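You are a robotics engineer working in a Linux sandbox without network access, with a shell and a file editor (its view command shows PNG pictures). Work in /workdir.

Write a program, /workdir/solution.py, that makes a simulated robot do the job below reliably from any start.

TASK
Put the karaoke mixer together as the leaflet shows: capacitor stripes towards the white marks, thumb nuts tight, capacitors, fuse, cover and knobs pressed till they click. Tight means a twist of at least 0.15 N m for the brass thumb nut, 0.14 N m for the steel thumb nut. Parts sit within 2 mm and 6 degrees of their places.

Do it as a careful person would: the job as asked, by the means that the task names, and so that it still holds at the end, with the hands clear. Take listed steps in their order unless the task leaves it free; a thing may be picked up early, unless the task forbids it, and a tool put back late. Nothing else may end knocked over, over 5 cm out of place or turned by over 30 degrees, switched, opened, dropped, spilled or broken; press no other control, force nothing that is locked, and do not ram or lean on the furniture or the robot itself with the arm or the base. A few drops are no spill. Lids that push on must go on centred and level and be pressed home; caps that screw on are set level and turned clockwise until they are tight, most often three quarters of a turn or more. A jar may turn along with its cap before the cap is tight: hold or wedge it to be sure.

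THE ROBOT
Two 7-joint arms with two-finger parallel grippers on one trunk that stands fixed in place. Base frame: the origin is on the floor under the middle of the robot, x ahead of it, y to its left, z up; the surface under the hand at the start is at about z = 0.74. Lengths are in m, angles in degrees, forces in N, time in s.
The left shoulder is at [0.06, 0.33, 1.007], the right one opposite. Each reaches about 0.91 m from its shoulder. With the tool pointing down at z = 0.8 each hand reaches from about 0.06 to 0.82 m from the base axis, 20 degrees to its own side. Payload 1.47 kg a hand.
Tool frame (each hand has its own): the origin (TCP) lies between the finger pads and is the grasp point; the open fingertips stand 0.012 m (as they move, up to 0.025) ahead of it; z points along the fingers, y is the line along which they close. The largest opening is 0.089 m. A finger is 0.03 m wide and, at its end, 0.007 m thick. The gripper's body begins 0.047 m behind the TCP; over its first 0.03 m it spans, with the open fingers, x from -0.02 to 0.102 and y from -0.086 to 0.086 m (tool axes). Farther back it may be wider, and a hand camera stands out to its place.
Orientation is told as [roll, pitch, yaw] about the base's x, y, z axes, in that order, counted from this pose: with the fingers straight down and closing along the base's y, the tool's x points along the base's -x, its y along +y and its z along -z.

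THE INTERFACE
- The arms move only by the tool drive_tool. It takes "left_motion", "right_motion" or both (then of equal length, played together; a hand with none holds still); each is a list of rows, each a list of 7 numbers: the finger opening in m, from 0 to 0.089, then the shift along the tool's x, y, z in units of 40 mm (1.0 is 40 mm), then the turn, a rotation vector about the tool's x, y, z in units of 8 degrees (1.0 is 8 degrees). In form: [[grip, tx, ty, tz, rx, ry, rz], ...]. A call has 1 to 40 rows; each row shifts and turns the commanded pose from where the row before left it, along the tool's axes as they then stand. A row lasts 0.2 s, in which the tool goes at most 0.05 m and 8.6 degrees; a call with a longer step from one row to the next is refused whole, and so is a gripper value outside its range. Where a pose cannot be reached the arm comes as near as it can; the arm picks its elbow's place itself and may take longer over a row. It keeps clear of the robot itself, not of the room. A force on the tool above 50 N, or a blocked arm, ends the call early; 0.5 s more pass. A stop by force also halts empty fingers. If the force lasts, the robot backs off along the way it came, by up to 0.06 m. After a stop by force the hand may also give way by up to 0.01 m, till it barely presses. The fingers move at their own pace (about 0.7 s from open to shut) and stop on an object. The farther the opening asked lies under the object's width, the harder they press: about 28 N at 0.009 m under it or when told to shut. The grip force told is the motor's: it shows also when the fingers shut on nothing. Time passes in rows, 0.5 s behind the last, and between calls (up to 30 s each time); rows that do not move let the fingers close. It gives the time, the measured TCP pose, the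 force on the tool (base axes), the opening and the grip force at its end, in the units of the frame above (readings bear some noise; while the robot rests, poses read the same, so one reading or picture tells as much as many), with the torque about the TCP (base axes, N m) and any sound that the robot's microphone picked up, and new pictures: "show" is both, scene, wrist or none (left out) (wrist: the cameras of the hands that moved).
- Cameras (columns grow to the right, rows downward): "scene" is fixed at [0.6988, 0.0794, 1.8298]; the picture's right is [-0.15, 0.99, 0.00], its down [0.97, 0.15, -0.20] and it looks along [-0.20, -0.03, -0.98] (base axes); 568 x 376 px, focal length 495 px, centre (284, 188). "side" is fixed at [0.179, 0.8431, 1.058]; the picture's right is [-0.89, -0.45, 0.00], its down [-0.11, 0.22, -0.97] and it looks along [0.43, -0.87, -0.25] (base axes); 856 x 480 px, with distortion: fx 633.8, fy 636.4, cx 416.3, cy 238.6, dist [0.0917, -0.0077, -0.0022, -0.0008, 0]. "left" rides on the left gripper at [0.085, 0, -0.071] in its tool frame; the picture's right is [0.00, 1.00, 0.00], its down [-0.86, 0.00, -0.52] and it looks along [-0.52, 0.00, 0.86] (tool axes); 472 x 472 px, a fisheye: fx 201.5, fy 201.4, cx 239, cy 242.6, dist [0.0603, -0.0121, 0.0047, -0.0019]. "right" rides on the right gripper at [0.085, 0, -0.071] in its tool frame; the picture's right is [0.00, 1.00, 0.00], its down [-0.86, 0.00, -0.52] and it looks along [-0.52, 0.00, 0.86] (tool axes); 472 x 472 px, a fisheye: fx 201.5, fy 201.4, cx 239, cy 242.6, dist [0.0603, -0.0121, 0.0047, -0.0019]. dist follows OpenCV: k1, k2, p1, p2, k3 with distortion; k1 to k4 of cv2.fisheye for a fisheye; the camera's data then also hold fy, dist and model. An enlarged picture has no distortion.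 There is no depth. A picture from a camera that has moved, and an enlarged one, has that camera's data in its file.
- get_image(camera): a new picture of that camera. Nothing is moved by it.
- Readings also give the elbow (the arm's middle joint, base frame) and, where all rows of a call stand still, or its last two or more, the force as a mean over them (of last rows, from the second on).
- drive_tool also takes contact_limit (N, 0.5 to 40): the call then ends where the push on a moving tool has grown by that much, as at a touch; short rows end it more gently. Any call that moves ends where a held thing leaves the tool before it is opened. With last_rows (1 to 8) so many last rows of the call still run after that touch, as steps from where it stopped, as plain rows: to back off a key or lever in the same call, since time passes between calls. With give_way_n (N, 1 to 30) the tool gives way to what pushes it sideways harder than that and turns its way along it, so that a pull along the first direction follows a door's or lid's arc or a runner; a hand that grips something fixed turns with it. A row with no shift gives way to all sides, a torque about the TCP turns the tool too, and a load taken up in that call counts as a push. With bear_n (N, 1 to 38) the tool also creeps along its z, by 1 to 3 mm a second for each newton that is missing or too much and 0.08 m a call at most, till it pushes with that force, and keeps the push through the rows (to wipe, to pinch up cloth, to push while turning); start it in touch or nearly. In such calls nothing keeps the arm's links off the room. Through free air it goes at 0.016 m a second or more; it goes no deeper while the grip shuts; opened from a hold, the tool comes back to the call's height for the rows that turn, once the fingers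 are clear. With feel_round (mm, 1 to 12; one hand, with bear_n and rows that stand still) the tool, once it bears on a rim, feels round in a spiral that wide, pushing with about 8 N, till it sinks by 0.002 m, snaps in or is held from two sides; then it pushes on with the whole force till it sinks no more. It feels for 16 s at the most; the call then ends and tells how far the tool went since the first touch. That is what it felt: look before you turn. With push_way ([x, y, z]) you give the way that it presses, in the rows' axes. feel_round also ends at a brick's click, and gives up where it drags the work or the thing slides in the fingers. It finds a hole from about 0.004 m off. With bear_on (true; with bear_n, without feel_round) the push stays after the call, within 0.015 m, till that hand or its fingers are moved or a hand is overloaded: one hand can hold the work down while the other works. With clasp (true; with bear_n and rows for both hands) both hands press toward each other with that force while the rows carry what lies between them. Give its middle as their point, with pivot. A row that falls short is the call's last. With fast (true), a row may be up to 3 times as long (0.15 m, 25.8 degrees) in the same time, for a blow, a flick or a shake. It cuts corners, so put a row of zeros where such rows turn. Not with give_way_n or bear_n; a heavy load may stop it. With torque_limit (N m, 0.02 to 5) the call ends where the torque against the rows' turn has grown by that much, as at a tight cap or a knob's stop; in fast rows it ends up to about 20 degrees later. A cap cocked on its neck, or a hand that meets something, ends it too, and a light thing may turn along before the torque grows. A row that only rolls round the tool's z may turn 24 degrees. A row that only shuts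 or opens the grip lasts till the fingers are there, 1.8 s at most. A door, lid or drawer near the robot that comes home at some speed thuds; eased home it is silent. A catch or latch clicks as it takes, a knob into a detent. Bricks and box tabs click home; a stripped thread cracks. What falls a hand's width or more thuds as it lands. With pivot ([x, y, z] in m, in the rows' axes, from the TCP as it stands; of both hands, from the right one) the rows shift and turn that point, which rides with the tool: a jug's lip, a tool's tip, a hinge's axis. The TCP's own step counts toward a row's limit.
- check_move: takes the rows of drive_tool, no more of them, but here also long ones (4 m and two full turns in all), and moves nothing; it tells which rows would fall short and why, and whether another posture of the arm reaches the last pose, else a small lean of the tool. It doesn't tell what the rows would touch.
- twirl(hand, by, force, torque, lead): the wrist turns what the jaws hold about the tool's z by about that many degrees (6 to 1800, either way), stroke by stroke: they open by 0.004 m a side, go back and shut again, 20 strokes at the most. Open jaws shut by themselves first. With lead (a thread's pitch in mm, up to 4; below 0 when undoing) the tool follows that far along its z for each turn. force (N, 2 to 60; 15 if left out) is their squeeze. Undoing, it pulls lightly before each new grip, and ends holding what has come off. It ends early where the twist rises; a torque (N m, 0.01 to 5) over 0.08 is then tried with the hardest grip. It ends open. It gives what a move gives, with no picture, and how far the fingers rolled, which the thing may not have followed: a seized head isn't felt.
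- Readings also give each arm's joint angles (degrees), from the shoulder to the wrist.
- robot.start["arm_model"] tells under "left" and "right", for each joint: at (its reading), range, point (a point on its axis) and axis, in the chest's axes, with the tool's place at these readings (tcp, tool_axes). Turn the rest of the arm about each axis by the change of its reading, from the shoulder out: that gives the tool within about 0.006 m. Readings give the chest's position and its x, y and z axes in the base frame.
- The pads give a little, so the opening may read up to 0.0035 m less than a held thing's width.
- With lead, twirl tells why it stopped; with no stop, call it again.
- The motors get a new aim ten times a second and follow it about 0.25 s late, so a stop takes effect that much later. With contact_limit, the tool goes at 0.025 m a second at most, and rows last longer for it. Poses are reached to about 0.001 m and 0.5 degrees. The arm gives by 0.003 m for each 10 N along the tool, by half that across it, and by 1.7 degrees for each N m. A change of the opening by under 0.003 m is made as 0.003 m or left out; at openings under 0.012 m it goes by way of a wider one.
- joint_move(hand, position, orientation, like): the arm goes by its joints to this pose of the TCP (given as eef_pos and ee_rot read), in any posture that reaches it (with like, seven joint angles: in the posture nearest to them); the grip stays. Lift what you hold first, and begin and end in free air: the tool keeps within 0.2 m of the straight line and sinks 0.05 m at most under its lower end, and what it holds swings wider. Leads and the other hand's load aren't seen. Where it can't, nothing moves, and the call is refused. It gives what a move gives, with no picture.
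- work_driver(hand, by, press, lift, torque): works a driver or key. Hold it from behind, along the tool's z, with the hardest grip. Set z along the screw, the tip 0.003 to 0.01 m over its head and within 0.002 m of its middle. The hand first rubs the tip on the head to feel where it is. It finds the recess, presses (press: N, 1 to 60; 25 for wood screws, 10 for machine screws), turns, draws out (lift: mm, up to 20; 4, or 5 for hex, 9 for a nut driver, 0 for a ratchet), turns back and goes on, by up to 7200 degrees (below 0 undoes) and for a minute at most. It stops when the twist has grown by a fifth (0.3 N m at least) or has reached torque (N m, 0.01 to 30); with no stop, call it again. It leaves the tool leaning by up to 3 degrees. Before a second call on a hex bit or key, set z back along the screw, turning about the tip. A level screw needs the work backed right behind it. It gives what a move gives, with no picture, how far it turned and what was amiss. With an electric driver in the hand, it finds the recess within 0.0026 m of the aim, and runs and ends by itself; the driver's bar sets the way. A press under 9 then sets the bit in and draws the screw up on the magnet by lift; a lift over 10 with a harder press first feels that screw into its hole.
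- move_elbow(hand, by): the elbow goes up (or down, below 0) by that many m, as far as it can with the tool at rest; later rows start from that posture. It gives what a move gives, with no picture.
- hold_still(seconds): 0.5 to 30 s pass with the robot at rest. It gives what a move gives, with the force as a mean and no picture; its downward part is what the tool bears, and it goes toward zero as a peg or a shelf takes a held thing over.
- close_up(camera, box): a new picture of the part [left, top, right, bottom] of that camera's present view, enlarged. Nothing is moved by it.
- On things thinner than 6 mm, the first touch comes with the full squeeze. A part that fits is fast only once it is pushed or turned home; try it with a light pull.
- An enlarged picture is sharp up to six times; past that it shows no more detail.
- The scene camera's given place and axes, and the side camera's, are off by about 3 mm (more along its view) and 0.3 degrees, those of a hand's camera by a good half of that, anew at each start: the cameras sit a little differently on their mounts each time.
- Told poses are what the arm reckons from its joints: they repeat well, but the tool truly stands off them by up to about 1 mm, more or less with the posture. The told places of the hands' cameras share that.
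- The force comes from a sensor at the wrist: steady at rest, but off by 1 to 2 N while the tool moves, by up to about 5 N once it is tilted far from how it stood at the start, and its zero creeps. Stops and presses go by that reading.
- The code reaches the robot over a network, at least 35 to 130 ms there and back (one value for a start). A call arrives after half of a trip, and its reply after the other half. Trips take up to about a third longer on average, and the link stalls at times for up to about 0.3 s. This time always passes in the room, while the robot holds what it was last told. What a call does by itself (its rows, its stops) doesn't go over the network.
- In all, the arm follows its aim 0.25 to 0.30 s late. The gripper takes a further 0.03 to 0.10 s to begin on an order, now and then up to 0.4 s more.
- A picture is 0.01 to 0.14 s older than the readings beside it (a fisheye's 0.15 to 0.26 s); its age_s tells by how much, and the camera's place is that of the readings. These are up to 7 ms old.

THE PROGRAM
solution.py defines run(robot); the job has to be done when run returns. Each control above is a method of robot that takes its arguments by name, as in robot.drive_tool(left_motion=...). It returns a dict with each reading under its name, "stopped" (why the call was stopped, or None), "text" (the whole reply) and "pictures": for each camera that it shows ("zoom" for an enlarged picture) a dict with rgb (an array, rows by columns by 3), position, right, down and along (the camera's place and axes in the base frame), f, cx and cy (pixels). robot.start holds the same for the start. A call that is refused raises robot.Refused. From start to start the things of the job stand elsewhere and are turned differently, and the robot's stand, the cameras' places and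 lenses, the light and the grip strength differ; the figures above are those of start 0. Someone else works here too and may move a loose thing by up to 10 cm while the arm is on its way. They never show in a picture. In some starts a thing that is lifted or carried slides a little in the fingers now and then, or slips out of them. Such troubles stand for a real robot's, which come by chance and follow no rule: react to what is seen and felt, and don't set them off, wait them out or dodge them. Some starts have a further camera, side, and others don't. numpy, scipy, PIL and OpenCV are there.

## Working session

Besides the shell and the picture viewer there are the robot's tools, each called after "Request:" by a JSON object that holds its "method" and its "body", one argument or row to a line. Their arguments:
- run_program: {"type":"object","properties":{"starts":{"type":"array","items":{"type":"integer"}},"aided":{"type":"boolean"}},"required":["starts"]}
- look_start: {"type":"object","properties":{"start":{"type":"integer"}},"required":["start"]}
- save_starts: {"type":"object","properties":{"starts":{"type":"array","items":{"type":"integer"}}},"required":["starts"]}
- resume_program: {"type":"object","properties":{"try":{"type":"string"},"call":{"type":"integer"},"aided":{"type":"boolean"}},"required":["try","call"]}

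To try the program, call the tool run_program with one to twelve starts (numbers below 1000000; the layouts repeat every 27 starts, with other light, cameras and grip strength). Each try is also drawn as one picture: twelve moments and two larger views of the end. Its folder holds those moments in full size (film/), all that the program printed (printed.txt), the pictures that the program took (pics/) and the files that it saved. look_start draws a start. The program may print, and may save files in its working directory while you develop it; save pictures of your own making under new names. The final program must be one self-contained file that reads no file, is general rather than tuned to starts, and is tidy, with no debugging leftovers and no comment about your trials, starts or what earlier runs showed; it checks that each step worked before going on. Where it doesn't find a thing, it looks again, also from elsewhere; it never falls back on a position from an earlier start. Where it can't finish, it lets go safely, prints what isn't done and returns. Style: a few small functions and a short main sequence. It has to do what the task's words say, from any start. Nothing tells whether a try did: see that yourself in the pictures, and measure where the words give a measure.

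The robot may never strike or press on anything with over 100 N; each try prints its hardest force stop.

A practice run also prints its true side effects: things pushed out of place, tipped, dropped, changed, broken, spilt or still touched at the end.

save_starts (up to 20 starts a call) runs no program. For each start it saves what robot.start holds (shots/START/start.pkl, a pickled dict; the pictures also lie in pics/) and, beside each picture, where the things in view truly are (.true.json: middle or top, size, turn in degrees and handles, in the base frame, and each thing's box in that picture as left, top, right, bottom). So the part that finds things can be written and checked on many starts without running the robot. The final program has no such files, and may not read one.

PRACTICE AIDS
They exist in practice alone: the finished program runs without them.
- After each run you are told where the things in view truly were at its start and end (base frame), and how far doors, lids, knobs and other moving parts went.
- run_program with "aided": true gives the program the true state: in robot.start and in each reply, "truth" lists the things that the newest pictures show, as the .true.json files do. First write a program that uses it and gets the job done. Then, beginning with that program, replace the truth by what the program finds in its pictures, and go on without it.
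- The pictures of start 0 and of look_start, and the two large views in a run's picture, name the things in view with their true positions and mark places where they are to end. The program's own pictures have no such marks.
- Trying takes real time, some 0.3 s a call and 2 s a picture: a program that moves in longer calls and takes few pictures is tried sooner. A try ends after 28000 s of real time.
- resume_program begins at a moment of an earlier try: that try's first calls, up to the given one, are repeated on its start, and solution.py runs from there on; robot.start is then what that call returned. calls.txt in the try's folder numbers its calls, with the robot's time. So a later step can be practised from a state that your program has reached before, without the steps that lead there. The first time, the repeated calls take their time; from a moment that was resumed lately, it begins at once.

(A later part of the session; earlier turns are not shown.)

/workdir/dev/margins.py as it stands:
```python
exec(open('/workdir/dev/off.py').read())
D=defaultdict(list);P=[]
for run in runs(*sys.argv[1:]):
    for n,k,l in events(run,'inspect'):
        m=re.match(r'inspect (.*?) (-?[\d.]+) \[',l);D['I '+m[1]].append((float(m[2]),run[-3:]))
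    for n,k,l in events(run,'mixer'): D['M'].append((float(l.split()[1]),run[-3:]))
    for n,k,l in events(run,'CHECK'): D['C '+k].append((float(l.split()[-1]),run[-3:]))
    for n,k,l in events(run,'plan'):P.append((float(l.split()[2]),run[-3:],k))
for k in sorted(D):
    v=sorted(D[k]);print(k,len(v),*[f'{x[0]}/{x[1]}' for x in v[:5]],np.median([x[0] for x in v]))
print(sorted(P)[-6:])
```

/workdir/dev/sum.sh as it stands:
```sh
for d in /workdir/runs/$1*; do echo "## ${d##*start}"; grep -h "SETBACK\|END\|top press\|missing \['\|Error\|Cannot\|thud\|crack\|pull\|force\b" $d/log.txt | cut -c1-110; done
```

```bash
cd /workdir; ls runs | tail -1; sh dev/sum.sh 037; python3 dev/margins.py 037 | grep -v '^C [bcfhrt]'
```

```text
037_start278
## 262
[119 308] SETBACK the capacitor is not where it was seen
[485 1103] END 0
## 263
[131 328] SETBACK it has slid in the fingers
[195 435] SETBACK the fuse left the fingers
[279 569] SETBACK the tone board is not where it was seen
[395 868] SETBACK the steel thumb nut left the fingers
[567 1244] END 0
## 266
[291 583] SETBACK it does not go into its seat
[535 1208] END 0
## 267
[101 140] SETBACK the brass thumb nut left the fingers
[142 454] SETBACK it does not get tight
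[144 462] SETBACK the left hand did not get to its place
[284 820] SETBACK the heat sink left the fingers
[333 940] SETBACK the left hand did not get to its place
[350 969] SETBACK the left hand did not get to its place
[367 999] SETBACK the left hand did not get to its place
[384 1025] SETBACK the left hand did not get to its place
[401 1051] SETBACK the left hand did not get to its place
[418 1078] SETBACK the left hand did not get to its place
[435 1106] SETBACK the left hand did not get to its place
[452 1134] SETBACK the left hand did not get to its place
[469 1162] SETBACK the left hand did not get to its place
[486 1190] SETBACK the left hand did not get to its place
[503 1221] SETBACK the left hand did not get to its place
Cannot go on: the left hand did not get to its place
[512 1240] END 11
## 268
[468 1065] END 0
## 269
[482 1067] END 0
## 270
[303 570] SETBACK the steel thumb nut left the fingers
[475 1066] SETBACK the cover left the fingers
[517 1142] END 0
## 271
[93 149] SETBACK the brass thumb nut left the fingers
[155 404] SETBACK it has slid in the fingers
[541 1232] END 0
## 272
[50 78] SETBACK the fingers did not close on it
[59 91] SETBACK the transformer is not where it was seen
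[141 341] SETBACK the capacitor left the fingers
[287 575] SETBACK the tone board left the fingers
[450 969] SETBACK it has slid in the fingers
[464 988] SETBACK the steel thumb nut left the fingers
[481 1025] SETBACK the fingers met something on the way down
[498 1054] SETBACK the steel thumb nut is not where it was seen
[538 1116] SETBACK the steel thumb nut is not where it was seen
[551 1141] SETBACK the steel thumb nut is not where it was seen
[589 1191] SETBACK the steel thumb nut is not where it was seen
[602 1221] SETBACK the steel thumb nut is not where it was seen
[618 1270] SETBACK the steel thumb nut is not where it was seen
[627 1299] SETBACK no hand can get at it
[639 1332] SETBACK the steel thumb nut is not where it was seen
[649 1360] SETBACK no hand can get at it
Cannot go on: no hand can get at it
[653 1382] END 6
## 273
[491 1098] END 0
## 274
[496 1127] END 0
## 278
[479 1042] END 0
C silver knob 10 0.54/269 0.58/274 0.6/270 0.63/273 0.64/278 0.645
C steel thumb nut 21 0.34/268 0.35/266 0.44/268 0.46/269 0.47/271 0.5
I black knob 31 0.76/266 0.76/268 0.76/270 0.76/273 0.76/274 0.78
I brass thumb nut 19 0.65/267 0.7/271 0.71/268 0.73/267 0.73/271 0.77
I capacitor 32 -0.01/262 0.69/266 0.7/273 0.72/266 0.72/272 0.765
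I clamp disc 13 0.72/263 0.72/273 0.73/263 0.77/270 0.8/267 0.85
I cover 11 0.63/266 0.71/274 0.72/262 0.72/270 0.73/270 0.74
I face plate 11 0.88/268 0.9/262 0.9/263 0.9/266 0.91/271 0.92
I fuse 17 0.84/266 0.84/272 0.85/266 0.88/262 0.89/268 0.9
I heat sink 27 0.73/263 0.74/267 0.75/274 0.76/266 0.76/278 0.8
I radio module 13 0.6/266 0.72/272 0.75/269 0.76/266 0.78/273 0.88
I silver knob 10 0.71/266 0.71/278 0.72/273 0.73/262 0.74/271 0.74
I steel thumb nut 40 0.14/272 0.17/272 0.24/272 0.31/272 0.33/272 0.76
I tone board 13 0.18/263 0.79/266 0.82/262 0.82/268 0.82/272 0.83
I transformer 16 0.11/272 0.67/266 0.68/270 0.7/267 0.7/271 0.72
M 377 0.44/266 0.46/266 0.46/266 0.48/262 0.48/266 0.6
[(67.7, '262', 'fuse'), (81.6, '272', 'capacitor'), (88.3, '272', 'capacitor'), (119.6, '272', 'steel thumb nut'), (126.9, '272', 'steel thumb nut'), (130.2, '272', 'steel thumb nut')]
```

```bash
cd /workdir && ls && wc -l src/*.py && cat dev/rng.sh && cat dev/off.py
```

```text
__pycache__
dev
pics
runs
shots
solution.py
src
start0
  168 src/a_head.py
   97 src/b_parts.py
  311 src/c_vision.py
  174 src/d_arm.py
  195 src/e_world.py
  110 src/f_plan.py
  163 src/g_grasp.py
  298 src/h_steps.py
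 1516 total
# rng.sh run a b [filter-out]
grep -v "elbow\|found\|${4:-@@@}" /workdir/runs/$1/log.txt | awk -F'[[ ]' -v a=$2 -v b=$3 '($2>=a&&$2<=b)' | sed 's/  */ /g; s/\[ /[/g; s/ \]/]/g; s/-0\. /0 /g; s/\. / /g; s/\.\]/]/g; s/^\[\([0-9]*\) [0-9]*\]/\1/' | cut -c1-130
import pickle,glob,sys,time
def src():
    return ''.join(open(f).read() for f in sorted(glob.glob('/workdir/src/*.py')))
exec(src())
np.set_printoptions(precision=2,suppress=True,linewidth=170)
def recs(run):
    f=open(glob.glob(f'/workdir/runs/{run}*/rec.pkl')[0] if not run.endswith('.pkl') else run,'rb');out=[]
    while 1:
        try: out.append(pickle.load(f))
        except (EOFError,pickle.UnpicklingError): return out
def mont(ims,cols,sc=1,out='/workdir/pics/m.png'):
    h=max(i.shape[0] for i in ims);w=max(i.shape[1] for i in ims)
    ims=[np.pad(i,((0,h-i.shape[0]),(0,w-i.shape[1]),(0,0))) for i in ims]
    ims=[cv2.resize(i,None,fx=sc,fy=sc,interpolation=cv2.INTER_AREA) for i in ims]
    while len(ims)%cols: ims.append(ims[0]*0)
    cv2.imwrite(out,np.vstack([np.hstack(ims[i:i+cols]) for i in range(0,len(ims),cols)]))
def bgr(rgb): return np.ascontiguousarray(np.clip(rgb,0,255)[...,::-1].astype(np.uint8))
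def draw(v,bodies,im=None,col=(0,0,255),sp=1.5):
    im=bgr(v.rgb) if im is None else im
    for S,T in bodies:
        for u in v.project(apply(T,outline(S,apply(inverse(T),v.eye),sp)[0])): cv2.circle(im,tuple((u*16).astype(int)),11,col,-1,cv2.LINE_AA,4)
    return im
def ray(pic,u,v):
    T=camera_pose(pic);return T[:3,3],T[:3,:3]@[(u-pic['cx'])/pic['f'],(v-pic['cy'])/pic['f'],1]
def onz(pic,u,v,z=740):
    e,d=ray(pic,u,v);return e+d*(z-e[2])/d[2]
class Fake:
    def __init__(s,R): s.R=R;s.start=R[0][2]
    def close_up(s,**k): return s.q.pop(0)
def survey_views(run):
    R=recs(run);f=Fake(R);out=[];extra=[]
    for n in('left','right'):
        a=Arm(f,n);L=[]
        for name,k,r in R[1:]:
            if name=='drive_tool': a.read(r)
            if name=='close_up' and k['camera']==n: L.append((r,a.pose.copy()))
        vs=[View(r['pictures']['zoom'],a.correction,[(hand(a.width),p)]) for r,p in L];out+=vs[-6:-2];extra.append((a,vs[:-6],vs[-2:]))
    T={}
    for r in R:
        for t in r[2].get('truth') or []: T[t['name'],tuple(t['centre'])]=t
    return out,list(T.values()),extra
def true_of(kind,T): return [t for t in T if t['name'].endswith(kind.name)]
def cal(vs,T,ex,far=False):
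    t=true_of(CHASSIS,T)[0];C=shift(*np.multiply(t['centre'][:2],1e3),740)@turn(z=t['yaw']);out=[]
    for i,(a,v,_) in enumerate(ex):
        X,C2=calibrate(C,v);out.append(np.r_[X[:3,3],turn_of(X),C2[:2,3]-C[:2,3],turn_of(C2@inverse(C))[2],[agreement(CHASSIS.solids,'green',C2,[u])[0] for u in v]])
        for u in vs[4*i:4*i+4]:u.correct(X)
    return out
def log(*a):
    if VERBOSE: print(*a)
VERBOSE=0
KINDS={k.name:k for k in list(globals().values()) if isinstance(k,Kind)}
def bench_from(state,start=None):
    start=start or pickle.load(open('/workdir/shots/0/start.pkl','rb'))
    b=Bench(Fake([('start',{},start)]));b.things=[Thing(KINDS[n],p) for n,p in state[0]];b.clutter=state[1]
    L=[t for t in b.things if t.kind is LEAFLET][0];b.backdrop=[(SHEET,L.pose),(WALL,L.pose@turn(x=-75))];b.ground=[p for t in b.things for p in t.region()[:,:2]]
    for a in b.arms:a.pose=a.home.copy();a.roll=a.roll_at(a.pose)
    return b
def mapim(b):
    h=relief(b.bodies());im=cv2.applyColorMap(np.uint8(np.clip(h*4+30*(h>0),0,255)),cv2.COLORMAP_VIRIDIS);im[b.clutter>0]=(0,0,255);return im[150:850,100:1500][::-1,::-1].copy()
import functools,os
RR=functools.cache(recs)
def state(run,n):
    d=glob.glob(f'/workdir/runs/{run}*')[0];fs=[f for f in sorted(glob.glob(d+'/state*.pkl'))];fs=[f for f in fs if int(f[-8:-4])<=n] or fs[:1]
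    return pickle.load(open(fs[-1],'rb'))
def arm_at(run,n,name=None):
    R=RR(run);name=name or R[n][1]['camera'];a=Arm(Fake(R),name)
    a.read([r for _,_,r in R[:n+1] if name+'_eef_pos' in r][-1]);c=state(run,n)[2][name=='right'];a.mount=c if c[0,3]>50 else MOUNTS.get((run[-3:],name),a.mount@c);return a
def view_at(run,n):
    a=arm_at(run,n);p=RR(run)[n][2]['pictures']['zoom'];return View(p,a.pose@a.mount,[(hand(a.width),a.pose)])
def pic(run,n):
    im=bgr(RR(run)[n][2]['pictures']['zoom']['rgb']);cv2.putText(im,f'{run[-3:]}:{n}',(2,16),0,.6,(0,255,255),1);return im
def mixer_at(run,n,views,fitted=()):
    P=state(run,n)[0][0][1];K=replace(CHASSIS,solids=CHASSIS.solids+[x._replace(middle=tuple(np.add(x.middle,st.seat))) for st in fitted for x in st.kind.solids])
    q,P=sharpen(K,P,views,5,2);return K,P,fit(K.solids,P,views,(3,3,2,.01,.01,2))
def zoomed(v,bodies,c,half,size=378):
    u=v.project(c);k=size/(2*half/v.pixel_size(c));w=copy(v);M=np.array([[k,0,size/2-k*u[0]],[0,k,size/2-k*u[1]]])
    w.rgb=cv2.warpAffine(v.rgb,M,(size,size),flags=cv2.INTER_CUBIC);w.matrix=v.matrix@np.vstack([M,[0,0,1]]).T
    return draw(w,bodies,bgr(255*(np.clip(w.rgb,0,255)/255)**.6),sp=1.2)
import re
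def events(run,key):
    "(call number, step name, line) of the log lines that begin with key"
    k=None
    for l in open(glob.glob(f'/workdir/runs/{run}*/log.txt')[0]):
        if '=====' in l:k=l.split('=====')[1].strip()
        if l.startswith('[') and l.split('] ',1)[1].startswith(key): yield int(l[1:].split()[0]),k,l.split('] ',1)[1].strip()
def runs(*ps): return [d.split('/')[-1] for p in ps for d in sorted(glob.glob(f'/workdir/runs/{p}*'))]
def bench_at(run,n):
    st=state(run,n);b=bench_from(st)
    while len(b.todo)>st[3]:b.tick_off()
    return b
def truth_at(run,n,name):
    for _,_,r in RR(run)[n::-1]:
        T=[t for t in r.get('truth') or [] if name in t['name']]
        if T:return T
RR=functools.lru_cache(2)(recs)
def resurvey(run):
    "the bench after the first survey, with the clutter found anew"
    b=bench_at(run,50);R=RR(run);vs=[view_at(run,i).behind(b.bodies()) for i in [i for i,(n,k,r) in enumerate(R[:49]) if n=='close_up'][:12]]
    b.find_clutter(vs);return b,vs
MOUNTS=pickle.load(open('/tmp/X2.pkl','rb'))
```

```bash
cd /workdir && cat src/a_head.py src/b_parts.py
```

```text
"""Puts the karaoke mixer together.

Every part is described by a few blocks and drums. The hand cameras find the parts by matching
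the edges and colours of these shapes, on the bench, in the fingers and on the chassis.
Lengths are in mm, angles in degrees, and poses are 4 x 4 matrices in the base frame.
"""
from collections import defaultdict, namedtuple
from copy import copy
from dataclasses import dataclass, replace
from functools import cache
from itertools import islice, product

import cv2
import numpy as np
from scipy.ndimage import correlate1d
from scipy.spatial import Delaunay
from scipy.spatial.transform import Rotation

BENCH = 740.0
UP = np.array([0.0, 0.0, 1.0])
CUBE = np.array([(x, y, z) for x in (-1, 1) for y in (-1, 1) for z in (-1, 1)], float)


class Setback(Exception):
    """A step did not work out; the text tells how."""


class DeadEnd(Setback):
    """A setback that another try will not mend."""


# ---------------------------------------------------------------- poses and shapes

def shift(x=0.0, y=0.0, z=0.0):
    pose = np.eye(4)
    pose[:3, 3] = x, y, z
    return pose


def turn(x=0.0, y=0.0, z=0.0):
    pose = np.eye(4)
    pose[:3, :3] = cv2.Rodrigues(np.radians([x, y, z]))[0]
    return pose


def turn_of(pose):
    return Rotation.from_matrix(pose[:3, :3]).as_rotvec(degrees=True)


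def inverse(pose):
    return np.linalg.inv(pose)


def apply(pose, points):
    return np.asarray(points, float) @ pose[:3, :3].T + pose[:3, 3]


def nudge(by):
    """A shift by by[:3] with a turn by by[3:]."""
    return shift(*by[:3]) @ turn(*by[3:])


def length(vectors):
    return np.linalg.norm(vectors, axis=-1)


def bearing(vector):
    return np.degrees(np.arctan2(vector[1], vector[0]))


def wrapped(angle):
    return (angle + 180) % 360 - 180


def near(pose, other, distance, angle):
    return length((pose - other)[:3, 3]) < distance and length(turn_of(inverse(pose) @ other)) < angle


Solid = namedtuple("Solid", "round middle half colour")


def block(x, y, width, depth, foot, top, colour=None):
    return Solid(False, (x, y, (foot + top) / 2), (width / 2, depth / 2, (top - foot) / 2), colour)


def drum(x, y, diameter, foot, top, colour=None):
    return block(x, y, diameter, diameter, foot, top, colour)._replace(round=True)


def corners(solids):
    """The corners of the box around these solids."""
    middles, halves = np.array([solid[1:3] for solid in solids]).swapaxes(0, 1)
    return np.where(CUBE < 0, (middles - halves).min(0), (middles + halves).max(0))


def grid(reach, step):
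    """Level shifts that fill a disc."""
    line = np.arange(-int(reach / step), int(reach / step) + 1) * step
    shifts = np.stack(np.meshgrid(line, line, [0.0]), -1).reshape(-1, 3)
    return shifts[length(shifts) < 1.1 * reach]


def lattice(count, step):
    """Shifts that fill a cube, so many steps to each side."""
    return step * np.array(list(product(range(-count, count + 1), repeat=3)))


def line(solid, place, axis, spacing):
    count = int(2 * solid.half[axis] / spacing)
    ways = np.tile(np.eye(3)[axis], (count, 1))
    return np.hstack([solid.middle + (place + ways * np.linspace(-1, 1, count + 2)[1:-1, None]) * solid.half, ways])


@cache
def rims(solid, spacing):
    """Rows of a point and a direction along the edges of a solid."""
    levels = (1, -1) if solid.half[2] > 0.3 else (1,)
    if solid.round:
        angle = np.linspace(0, 2 * np.pi, max(12, int(6.3 * solid.half[0] / spacing)), endpoint=False)
        circle = np.c_[np.cos(angle), np.sin(angle), 0 * angle]
        return np.vstack([np.c_[solid.middle + (circle + z * UP) * solid.half, np.cross(UP, circle)] for z in levels])
    lines = [((x, y, 0), 2) for x in (-1, 1) for y in (-1, 1)]
    lines += [each for side in (-1, 1) for z in levels for each in (((0, side, z), 0), ((side, 0, z), 1))]
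    return np.vstack([line(solid, place, axis, spacing) for place, axis in lines])


def faces(solid, spacing):
    """Points on the faces of a block."""
    cube = np.stack(np.meshgrid(*[np.linspace(-1, 1, 2 + int(1.8 * half / spacing)) for half in solid.half]), -1)
    return solid.middle + cube[abs(cube).max(-1) == 1] * solid.half


def outline(solids, eye, spacing):
    """The edge points that a body turns to the eye, and the edges' directions."""
    edges = [rims(solid, spacing) for solid in solids]
    for solid in solids:
        away = (eye - solid.middle)[:2]
        if solid.round and solid.half[2] > spacing and length(away) > 1.5 * solid.half[0]:
            sides = np.radians(bearing(away)) + np.arccos(solid.half[0] / length(away)) * np.array([-1, 1])
            edges += [line(solid, (np.cos(side), np.sin(side), 0), 2, spacing) for side in sides]
    edges = np.vstack(edges)
    edges = edges[entries(solids, eye, edges[:, :3], -0.1).min(0) > 0.997]
    return edges[:, :3], edges[:, 3:]


def entries(solids, eye, points, grow=0.0):
    """How far along each ray from the eye to a point (0 to 1) it enters each solid; inf if never."""
    start = np.float32(eye - [solid.middle for solid in solids]).T[..., None]
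    half = np.maximum(np.float32([solid.half for solid in solids]) + grow, 1e-3).T[..., None]
    ray = np.float32(points - eye + 1e-6).T.copy()[:, None]
    middle, spread = -start / ray, half / abs(ray)
    enter, leave = (middle - spread).max(0), (middle + spread).min(0)
    drums = np.array([solid.round for solid in solids])
    (x, y, _), square = start[:, drums], ray[0] ** 2 + ray[1] ** 2
    nearest = -(ray[0] * x + ray[1] * y) / square
    chord = half[0, drums] ** 2 * square - (ray[0] * y - ray[1] * x) ** 2
    chord = np.sign(chord) * np.sqrt(abs(chord)) / square
    enter[drums], leave[drums] = np.maximum(enter[drums], nearest - chord), np.minimum(leave[drums], nearest + chord)
    return np.where((enter <= leave) & (enter > 0), enter, np.inf)


def in_sight(bodies, eye, points):
    """Which points no body (solids, pose) hides from the eye."""
    clear = np.ones(len(points), bool)
    for solids, pose in bodies:
        back = inverse(pose)
        clear &= entries(solids, apply(back, eye), apply(back, points), 1.0).min(0) > 0.997
    return clear


# ---------------------------------------------------------------- the kit

@dataclass(eq=False)
class Kind:
    name: str
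    mark: str                    # the colour that gives it away
    solids: list
    symmetry: int                # how many turns about z look alike; 0 for all
    spans: tuple = (None, None)  # width between the fingers when they close along x, along y
    grip: tuple = (0, 0, 0)      # where the fingertips go
    sure: float = 0.48           # the least agreement with a picture from close by

    @property
    def long(self):
        return self.solids[0].half[0] > 50


POTS = (-20, 8, 36, 69)
CHASSIS = Kind("chassis", "green", [
    block(0, 0, 233.6, 127.6, 4.5, 6.7, "pale"), block(30, 33, 151, 42.8, 8.7, 10.4, "green"),
    block(82, 33, 18.2, 21.3, 10.4, 10.6, "pale"), block(41, 33, 10, 22.8, 10.5, 20.6, "black"),
    drum(-81, 33, 6, 7, 46.2), drum(-81, 33, 4, 47.5, 47.6),
    *[block(x, 16, 12.2, 7, 10.4, 10.6, "pale") for x in (-26, 8)],
    *[drum(x, 33, 23.9, 10.5, 17.8) for x in (-26, 8)],
    *[block(x, -33, 6, 35.9, 7, 15.9, "black") for x in (-70, 0, 70)],
    *[drum(x, -33, 9, 7, 15.9) for x in (-101, 101)], *[drum(x, -33, 4.9, 16, 44.4) for x in (-101, 101)],
    *[block(82 + x, 33, 2.5, 26.4, 10.5, 15.5, "pale") for x in (-14.7, 14.7)],
    *[block(82, 33 + y, 20.4, 2.5, 10.5, 15.5, "pale") for y in (-18.7, 18.7)],
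    *[block(x, 33, 2.5, 40, 7, 18) for x in (-110.5, 110.5)],
    *[block(x, 33 + y, 14, 2.5, 7, 18) for x in (-47, 59) for y in (-24.5, 24.5)]], 1, (6, None), (0, -33, 8))
TRANSFORMER = Kind("transformer", "orange", [
    drum(0, 0, 46.5, 2.5, 21.8, "orange"), drum(0, 0, 48.4, 7, 17.2), drum(0, 0, 7.3, 0, 21.9)],
    0, (48, 48), (0, 0, 12))
DISC = Kind("clamp disc", "black", [
    drum(0, 0, 35.3, 0, 2, "pale"), drum(0, 0, 17.7, 2, 7, "pale"), drum(0, 0, 7, 7, 7.1, "black")],
    0, (18, 18), (0, 0, 0.3), sure=0.66)
BRASS_NUT = Kind("brass thumb nut", "brass", [
    drum(0, 0, 24.4, 0, 11, "brass"), *[drum(0, 0, 6.6, z, z + 0.1, "black") for z in (11, -0.1)]],
    0, (25, 25), (0, 0, 1.5))
STEEL_NUT = Kind("steel thumb nut", "black", [
    drum(0, 0, 19.2, 0, 11, "pale"), *[drum(0, 0, 5.7, z, z + 0.1, "black") for z in (11, -0.1)]],
    0, (20, 20), (0, 0, 1.5), sure=0.52)
CAPACITOR = Kind("capacitor", "navy", [
    drum(0, 0, 18, 0.3, 31.2, "navy"), drum(0, 0, 14, 31.9, 32, "pale")], 0, (18, 18), (0, 0, 14))
FUSE = Kind("fuse", "red", [
    block(0, 0, 5.5, 18.8, 7, 20, "red"), *[block(0, y, 0.8, 5.2, 0, 7, "pale") for y in (-4.6, 4.6)]],
    2, (5.6, 19), (0, 0, 9))
HEAT_SINK = Kind("heat sink", "black", [
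    block(0, 0, 25.9, 33.9, 0.3, 3, "black"),
    *[block(0, y, 25.8, 1.8, 3, 36, "black") for y in np.linspace(-16, 16, 7)]], 2, (26, 34), (0, 0, 14))
BOARD = Kind("tone board", "tan", [
    block(0, 0, 213.9, 42, 1.5, 2, "tan"), *[drum(x, 0, 6, 0, 2.1) for x in (-101, 101)],
    *[block(x, 0, 15.6, 15.7, 2.2, 13, "green") for x in POTS], *[drum(x, 0, 6, 13, 27.7) for x in POTS],
    *[block(-62, y, 31.5, 2.6, 2, 6.6, "black") for y in (-13.8, 13.8)],
    *[block(-62 + x, 0, 2.6, 17.5, 2, 6.6, "black") for x in (-23.8, 23.8)]], 1, (None, 16), (8, 0, 3))
RADIO = Kind("radio module", "red", [
    block(0, 0, 43.4, 23.6, 0.3, 16.7, "black"), block(-6.9, 3.6, 23.7, 9.7, 17, 17.1, "red"),
    block(13.1, 4.1, 11.5, 5.5, 17, 17.1),
    *[block(x, -6, 6.6, 4.7, 17, 17.1, "pale") for x in (-14.7, -4.9, 4.9, 14.7)]],
    1, (44, 24), (0, 0, 6.5), sure=0.44)
FACE_PLATE = Kind("face plate", "blue", [
    block(0, 0, 229.6, 57.5, 0, 26.8, "blue"), block(-62, 0, 47, 27, 26.9, 27, "other"),
    *[drum(x, 0, 8.9, 26.9, 27) for x in POTS], *[drum(x, 0, 5.7, 26.9, 27) for x in (-101, 101)]],
    1, (None, 58), (0, 0, 12))
KNOB = Kind("black knob", "cyan", [
    drum(0, 0, 17.5, 0.4, 14.5, "black"), drum(0, 0, 12, 15.9, 16, "cyan")], 0, (17, 17), (0, 0, 3))
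BIG_KNOB = Kind("silver knob", "cyan", [
    drum(0, 0, 25.3, 0.4, 14.5, "pale"), drum(0, 0, 19.9, 15.9, 16, "cyan")], 0, (25, 25), (0, 0, 3))
COVER = Kind("cover", "black", [
    block(0, 0, 229.5, 57.7, 0, 49.4, "black"),
    *[block(side * x, 0, 2.8, 33.8, 49.6, 49.7) for side in (-1, 1) for x in range(60, 101, 8)]],
    2, (None, 58), (0, 0, 33.5))
LEAFLET = Kind("leaflet", "blue", [
    block(0, 50.5, 420, 95, -0.1, 0, "pale"), block(120, 28, 124, 32, 0.3, 0.4, "blue"),
    block(120, 67, 124, 32, 0.3, 0.4, "black"), block(-40, 52.5, 160, 91, 0.1, 0.2),
    block(-160, 52.5, 80, 91, 0.1, 0.2)], 1)

SHEET = [block(0, y, 420, 8, -90, 0) for y in range(4, 316, 8)]  # the whole leaflet with its prop
WALL = [block(0, 325, 2400, 400, 0, 900)]

Step = namedtuple("Step", "kind seat entry turns lean force torque", defaults=(0, 0))
STEPS = [  # seat on the chassis, height at which the part may first touch, turns that fit, most lean of the hand
    Step(TRANSFORMER, (-81, 33, 7), 48, 24, 17),
    Step(DISC, (-81, 33, 31), 48, 24, 17),
    Step(BRASS_NUT, (-81, 33, 38), 48, 24, 0.5, torque=0.22),
    *[Step(CAPACITOR, (x, 33, 10.6), 19, 1, 10, force=26) for x in (-26, 8)],
    Step(FUSE, (41, 33, 13.6), 21, 2, 37, force=26),
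    Step(HEAT_SINK, (82, 33, 10.6), 16, 2, 17),
    Step(BOARD, (0, -33, 16), 45, 1, 10),
    Step(RADIO, (-62, -33, 18), 23, 1, 17),
    Step(FACE_PLATE, (0, -33, 7), 45, 1, 10),
    *[Step(STEEL_NUT, (x, -33, 34), 45, 24, 0.5, torque=0.21) for x in (-101, 101)],
    Step(BIG_KNOB, (POTS[3], -33, 35.8), 44, 24, 10, force=26),
    *[Step(KNOB, (x, -33, 35.8), 44, 24, 10, force=26) for x in POTS[:3]],
    Step(COVER, (0, 33, 7.3), 51, 2, 10, force=26)]
```

```bash
cd /workdir && cat src/h_steps.py
```

```text
# ---------------------------------------------------------------- handling the parts

def inspect(bench, arm, thing):
    """Measures a thing from close by. If it is not there, looks around for it."""
    score, pose = sharpen(thing.kind, thing.pose, arm.look(thing.regions(14), bench.bodies(thing)), 3, 5)
    log("inspect", thing.kind.name, round(score, 2), (pose - thing.pose)[:3, 3], turn_of(pose @ inverse(thing.pose))[2].round(1))
    if score < (thing.kind.sure if thing.settled() else PLAIN + 0.03):
        recheck(bench, thing)
        raise Setback(f"the {thing.kind.name} is not where it was seen")
    thing.pose = pose


def hover(bench, part, planner):
    """Brings a hand over a part and measures it from there; gives the plan that the planner then has for it."""
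    plan = planner()
    for _ in range(3):
        arm, before = plan.arm, part.pose @ plan.grasp.approach
        arm.opening = max(plan.grasp.opening, 66)
        travel(bench, arm, shift(z=CRUISE - BENCH - part.kind.grip[2] / 2) @ before)
        inspect(bench, arm, part)
        plan = planner() or plan
        if plan.arm is arm and near(before, part.pose @ plan.grasp.approach, 9, 12):
            return plan
    raise Setback("its place stays unclear")


def grip(arm, part, grasp):
    """Goes down round a part and closes the fingers on it; gives the part's pose in the tool's frame."""
    pick = part.pose @ grasp.approach
    depth = part.region()[:, 2].max() - apply(pick, skin(grasp.opening))[:, 2].min()
    arm.opening = grasp.opening
    up = part.pose[:3, 2] if upright(part.pose) else UP
    arm.move(shift(*up * (min(depth, 25) + 4)) @ pick, step=12)
    arm.follow(shift(z=0 if upright(part.pose) else -2.5) @ pick, contact_limit=4)
    log("at pick", (inverse(pick) @ arm.pose)[:3, 3])
    if (arm.pose - pick)[2, 3] > 2.5:
        raise Setback("the fingers met something on the way down")
    arm.set_fingers(grasp.width - 11)
    log("gripped", round(arm.width, 1), grasp.width)
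    if not -4 < arm.width - grasp.width < 2 + 0.13 * grasp.width:
        raise Setback("the fingers did not close on it")
    arm.level = inverse(arm.pose) @ tool_pose(apply(arm.pose, 20 * UP), yaw_of(arm.pose))
    return shift(*(inverse(arm.pose) @ pick)[:3, 3] * (1, 0, 1)) @ inverse(grasp.tool)


def held(arm):
    return Thing(arm.load.kind, arm.pose @ arm.load.pose)


def measure_load(arm, views):
    """Measures how the part sits in the fingers: a long one in full, a small one along the bench that it stood on.

    Tells whether the measure can be trusted: not if a small part has moved, as one view leaves its depth open."""
    part, frame, small = held(arm), arm.pose @ arm.level, len(views) == 1
    if small:
        pose = slide(part.kind, part.pose, views, frame, (3, 0, 0.02, 0, 0.05, 0))[1]
    else:
        pose = slide(part.kind, part.pose, views, frame, (3, 1, 3.5, 3, 3, 0.3), (4, 3, 3, *REACHES))[1]
    log("in hand" if part.pose[2, 3] > 750 else "at grip", 0, (inverse(frame) @ (pose - part.pose))[:3, 3], turn_of(inverse(arm.pose) @ pose @ inverse(arm.load.pose)), agreement(part.kind.solids, part.kind.mark, pose, views)[0].round(2), round(arm.width, 1))
    arm.load.pose = inverse(arm.pose) @ pose
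    return not small or near(pose, part.pose, 0.9, 4)


def let_go(arm):
    arm.load = None
    arm.set_fingers(arm.width + 8)
    lift(arm)


def lower(arm, goal):
    """Goes slowly down to a little under the goal, or to a touch."""
    arm.follow(shift(z=-2) @ goal, step=3, contact_limit=4)
    log("lowered", (arm.pose - goal)[:3, 3])


def push(arm, force, **options):
    """Builds up this force downwards and eases off. A hard push aims a little inwards, as the arm gives outwards."""
    inwards = (arm.shoulder - arm.pose[:3, 3]) * (1, 1, 0)
    way = (((0.2 if force > 10 else 0) * inwards / length(inwards) - UP) @ arm.pose[:3, :3]).tolist()
    log("before", arm.pose[:3, 3], REC.last[arm.name + "_force"])
    arm.drive([STILL] * 10, bear_n=force, push_way=way, **options)
    log("bore", force, options, arm.pose[:3, 3], REC.last[arm.name + "_force"])
    arm.drive([STILL] * 4, bear_n=1, push_way=way)
    log("eased", arm.pose[:3, 3], REC.last[arm.name + "_force"])


def set_down(bench, arm, goal):
    """Puts the part in the fingers on the bench."""
    place = goal @ inverse(arm.load.pose)
    travel(bench, arm, shift(z=35) @ place)
    lower(arm, shift(z=-10) @ place)
    bench.things.append(Thing(arm.load.kind, goal))
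    let_go(arm)


def fetch(bench, step):
    """Takes the part for a step in a grip that suits its seat; gives the arm, and the seat on the mixer."""
    for _ in range(4):
        part = look_for(bench, step.kind)
        plan = hover(bench, part, lambda: choose(bench, part, step))
        arm, hold = plan.arm, grip(plan.arm, part, plan.grasp)
        arm.load, arm.source = Thing(part.kind, hold), part.pose
        bench.things.remove(part)
        if plan.direct:
            measure_load(arm, arm.look(held(arm).regions(12)))
            return arm, inverse(bench.mixer.pose) @ plan.goal
        set_down(bench, arm, plan.goal)
    raise Setback("no grip on it suits its seat")


def free_hands(bench):
    """Looks for a part that has fallen, sets down one that is still held, and lifts the hands clear."""
    for arm in bench.arms:
        if arm.load and not arm.holds():
            lost, arm.load = held(arm), None
            look_for_fallen(bench, lost)
        elif arm.load:
            terrain = Terrain(bench)
            goals = np.array([*free_poses(terrain, arm.load.kind, rests(arm.load.kind)[0]), arm.source])
            places = goals @ inverse(arm.load.pose)
            costs = arm.strain(places) + terrain.clash(places, skin(round(arm.width) + 7))
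            set_down(bench, arm, goals[costs.argmin()])
        elif arm.pose[2, 3] < CRUISE + 10:
            let_go(arm)


# ---------------------------------------------------------------- fitting the parts

def measure_mixer(bench, views, part):
    """The pose of the mixer as these views show it, with this part before it; None if they do not show it."""
    mixer, views = bench.mixer, [view.behind([part.body()]) for view in views]
    score, pose = sharpen(replace(mixer.kind, mark=None), mixer.pose, views, 5, 5)
    log("mixer", round(score, 2), (pose - mixer.pose)[:3, 3], turn_of(pose @ inverse(mixer.pose))[2].round(1))
    if score < OUTLINED:
        return None
    mixer.pose = pose
    return fit(*mixer.body(), views, (3, 3, 2, 0.01, 0.01, 2))


def line_up(bench, arm, step, seat):
    """Measures the part in the fingers and the mixer, and brings one just over the other.

    Gives the tool's pose for the part at home. A wide part is first held aside, as it would hide the mixer."""
    gap = step.entry - step.seat[2]
    aside = -90 if step.kind.spans[1] > 50 else 0
    travel(bench, arm, shift(aside, 0, gap + 8) @ bench.mixer.pose @ seat @ inverse(arm.load.pose))
    views = arm.look([*held(arm).regions(12), bench.mixer.region()], bench.bodies(bench.mixer))
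    if not measure_load(arm, views[:-1]):
        raise Setback("it has slid in the fingers")
    mixer = measure_mixer(bench, views, held(arm))
    if mixer is None:
        recheck(bench, bench.mixer)
        raise Setback("the mixer is not where it was seen")
    goal = mixer @ seat @ inverse(arm.load.pose)
    arm.move(shift(z=gap + 8) @ goal, shift(z=gap + 2) @ goal, step=5)
    return goal


def sink(arm, step, goal):
    """Brings the part in the fingers down into its seat, with a push and by feeling round if it needs that."""
    def is_in():
        return arm.clicks or (arm.pose - goal)[2, 3] < (8.5 if step.torque else 1.8)

    arm.clicks = 0
    lower(arm, goal)
    for options in ({}, {}, {"feel_round": 3}):
        if not is_in():
            push(arm, step.force or 8, **options)
        if not is_in():
            lower(arm, shift(z=(goal - arm.pose)[2, 3]) @ arm.pose)
    log("SUNK", arm.clicks, (arm.pose - goal)[:3, 3])
    if not is_in():
        raise Setback("it does not go into its seat")
    if step.force and not arm.clicks:
        push(arm, step.force)


def screw(arm, step, goal):
    """Turns a thumb nut down; tells whether the twist has reached the step's torque."""
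    arm.load = None
    for _ in range(6):
        reply = arm.read(arm.robot.twirl(hand=arm.name, by=720, force=15, torque=step.torque, lead=0.6))
        log("twirled", (arm.pose - goal)[:3, 3], yaw_of(arm.pose).round(), yaw_of(goal).round(), arm.roll, arm.width)
        if "rose to the torque" in reply["text"]:
            return True
        arm.opening = step.kind.spans[0] + 9
        arm.follow(shift(z=1.5) @ goal)
    return False


def press_top(bench, arm, step):
    """Presses on the top of a part at its seat, with shut fingers; tells whether it has clicked."""
    top, yaw = apply(bench.mixer.pose, step.seat + corners(step.kind.solids)[-1] * UP), yaw_of(arm.pose)
    arm.opening = 0
    travel(bench, arm, tool_pose(top + 38 * UP, yaw))
    lower(arm, tool_pose(top + 24 * UP, yaw))
    push(arm, 34)
    log("top press", arm.clicks, arm.pose[2, 3] - top[2] - 24)
    lift(arm)
    return arm.clicks > 0


def is_seated(bench, step, seat, look):
    """Whether the views that this look gives of some regions show the part at its seat."""
    kind, part = step.kind, Thing(step.kind, bench.mixer.pose @ seat)
    views = look([*part.regions(14), bench.mixer.region()])
    mixer = measure_mixer(bench, views, part)
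    home = part.pose if mixer is None else mixer @ seat
    score, pose = slide(kind, home, views[:-1], home, (0.1, 0.1, 3, 0.1, 0.1, 1 if kind.symmetry else 0))
    log("CHECK", kind.name, 0, (inverse(home) @ pose)[:3, 3], turn_of(inverse(home) @ pose), score.round(2))
    return score > FAINT and near(pose, home, 3.5, 8)


def confirm(bench, arm, step, seat):
    """Makes sure that the part is at its seat; looks a second time from high above if in doubt."""
    arm.opening = 66
    arm.follow(shift(z=10) @ arm.pose)
    part = Thing(step.kind, bench.mixer.pose @ seat)
    looks = (lambda regions: arm.look(regions, bench.bodies(bench.mixer)),
             lambda regions: overlook(bench, *part.pose[:2, 3] - (120, 0), regions, bench.mixer))
    if not any(is_seated(bench, step, seat, look) for look in looks):
        look_for_fallen(bench, part)
        raise Setback("it is not to be seen at its seat")


def reject(bench, kind, pose):
    """Notes a part that has to come out again. One that has fallen before and has like ends may be upside down."""
    wrong_way = kind in bench.fallen & {CAPACITOR, BRASS_NUT, STEEL_NUT}
    bench.things.append(Thing(kind, pose @ overturned(kind) if wrong_way else pose))
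    bench.fallen.add(kind)


def install(bench):
    """Fetches the part for the next step, seats and fastens it, and checks that it is home."""
    step = bench.todo[0]
    log("=====", step.kind.name, save(bench))
    look_for(bench, bench.chassis)
    arm, seat = fetch(bench, step)
    goal = line_up(bench, arm, step, seat)
    sink(arm, step, goal)
    loose = step.torque and not screw(arm, step, goal)
    let_go(arm)
    if loose or step.force and not (arm.clicks or press_top(bench, arm, step)):
        reject(bench, step.kind, bench.mixer.pose @ seat)
        raise Setback("it does not get tight" if loose else "it does not click")
    confirm(bench, arm, step, seat)
    bench.tick_off()


def prepare(bench):
    """Looks over the bench, and draws the chassis nearer by its middle rib if its studs are too far off."""
    look_for(bench, LEAFLET)
    look_for(bench, CHASSIS)
    log("missing", [k.name for k in bench.missing()], save(bench))
    if pull_plan(bench):
        plan = hover(bench, bench.mixer, lambda: pull_plan(bench))
        log("pull", (plan.goal - bench.mixer.pose)[:3, 3], plan.cost)
        arm, hold = plan.arm, grip(plan.arm, bench.mixer, plan.grasp)
        goal = plan.goal @ inverse(hold)
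        arm.follow(shift(z=3) @ arm.pose, shift(z=3) @ goal, goal, contact_limit=25)
        log("pulled", (arm.pose - goal)[:3, 3], REC.last[arm.name + "_force"])
        bench.mixer.pose = shift(*(arm.pose - goal)[:2, 3]) @ plan.goal
        let_go(arm)
        inspect(bench, arm, bench.mixer)


def park(bench):
    for arm in sorted(bench.arms, key=lambda arm: arm.pose[2, 3]):
        travel(bench, arm, arm.home)


def attempt(robot, bench, action):
    """Does the action with free hands, and tries again after a setback; tells whether it worked."""
    for tries_left in range(11, -1, -1):
        try:
            free_hands(bench)
            action(bench)
            return True
        except (Setback, robot.Refused) as setback:
            log("SETBACK", setback)
            if isinstance(setback, DeadEnd) or not tries_left:
                print("Cannot go on:", setback)
                return False
            for arm in bench.arms:
                arm.shunned.append(arm.aim)


def run(robot):
    bench = Bench(robot)
    going = attempt(robot, bench, calibrate) and attempt(robot, bench, prepare)
    while going and bench.todo:
        going = attempt(robot, bench, install)
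    attempt(robot, bench, park)
    log("END", len(bench.todo))
    left = ", ".join(step.kind.name for step in bench.todo)
    print("Not done: " + left if left else "The mixer is put together.")
```

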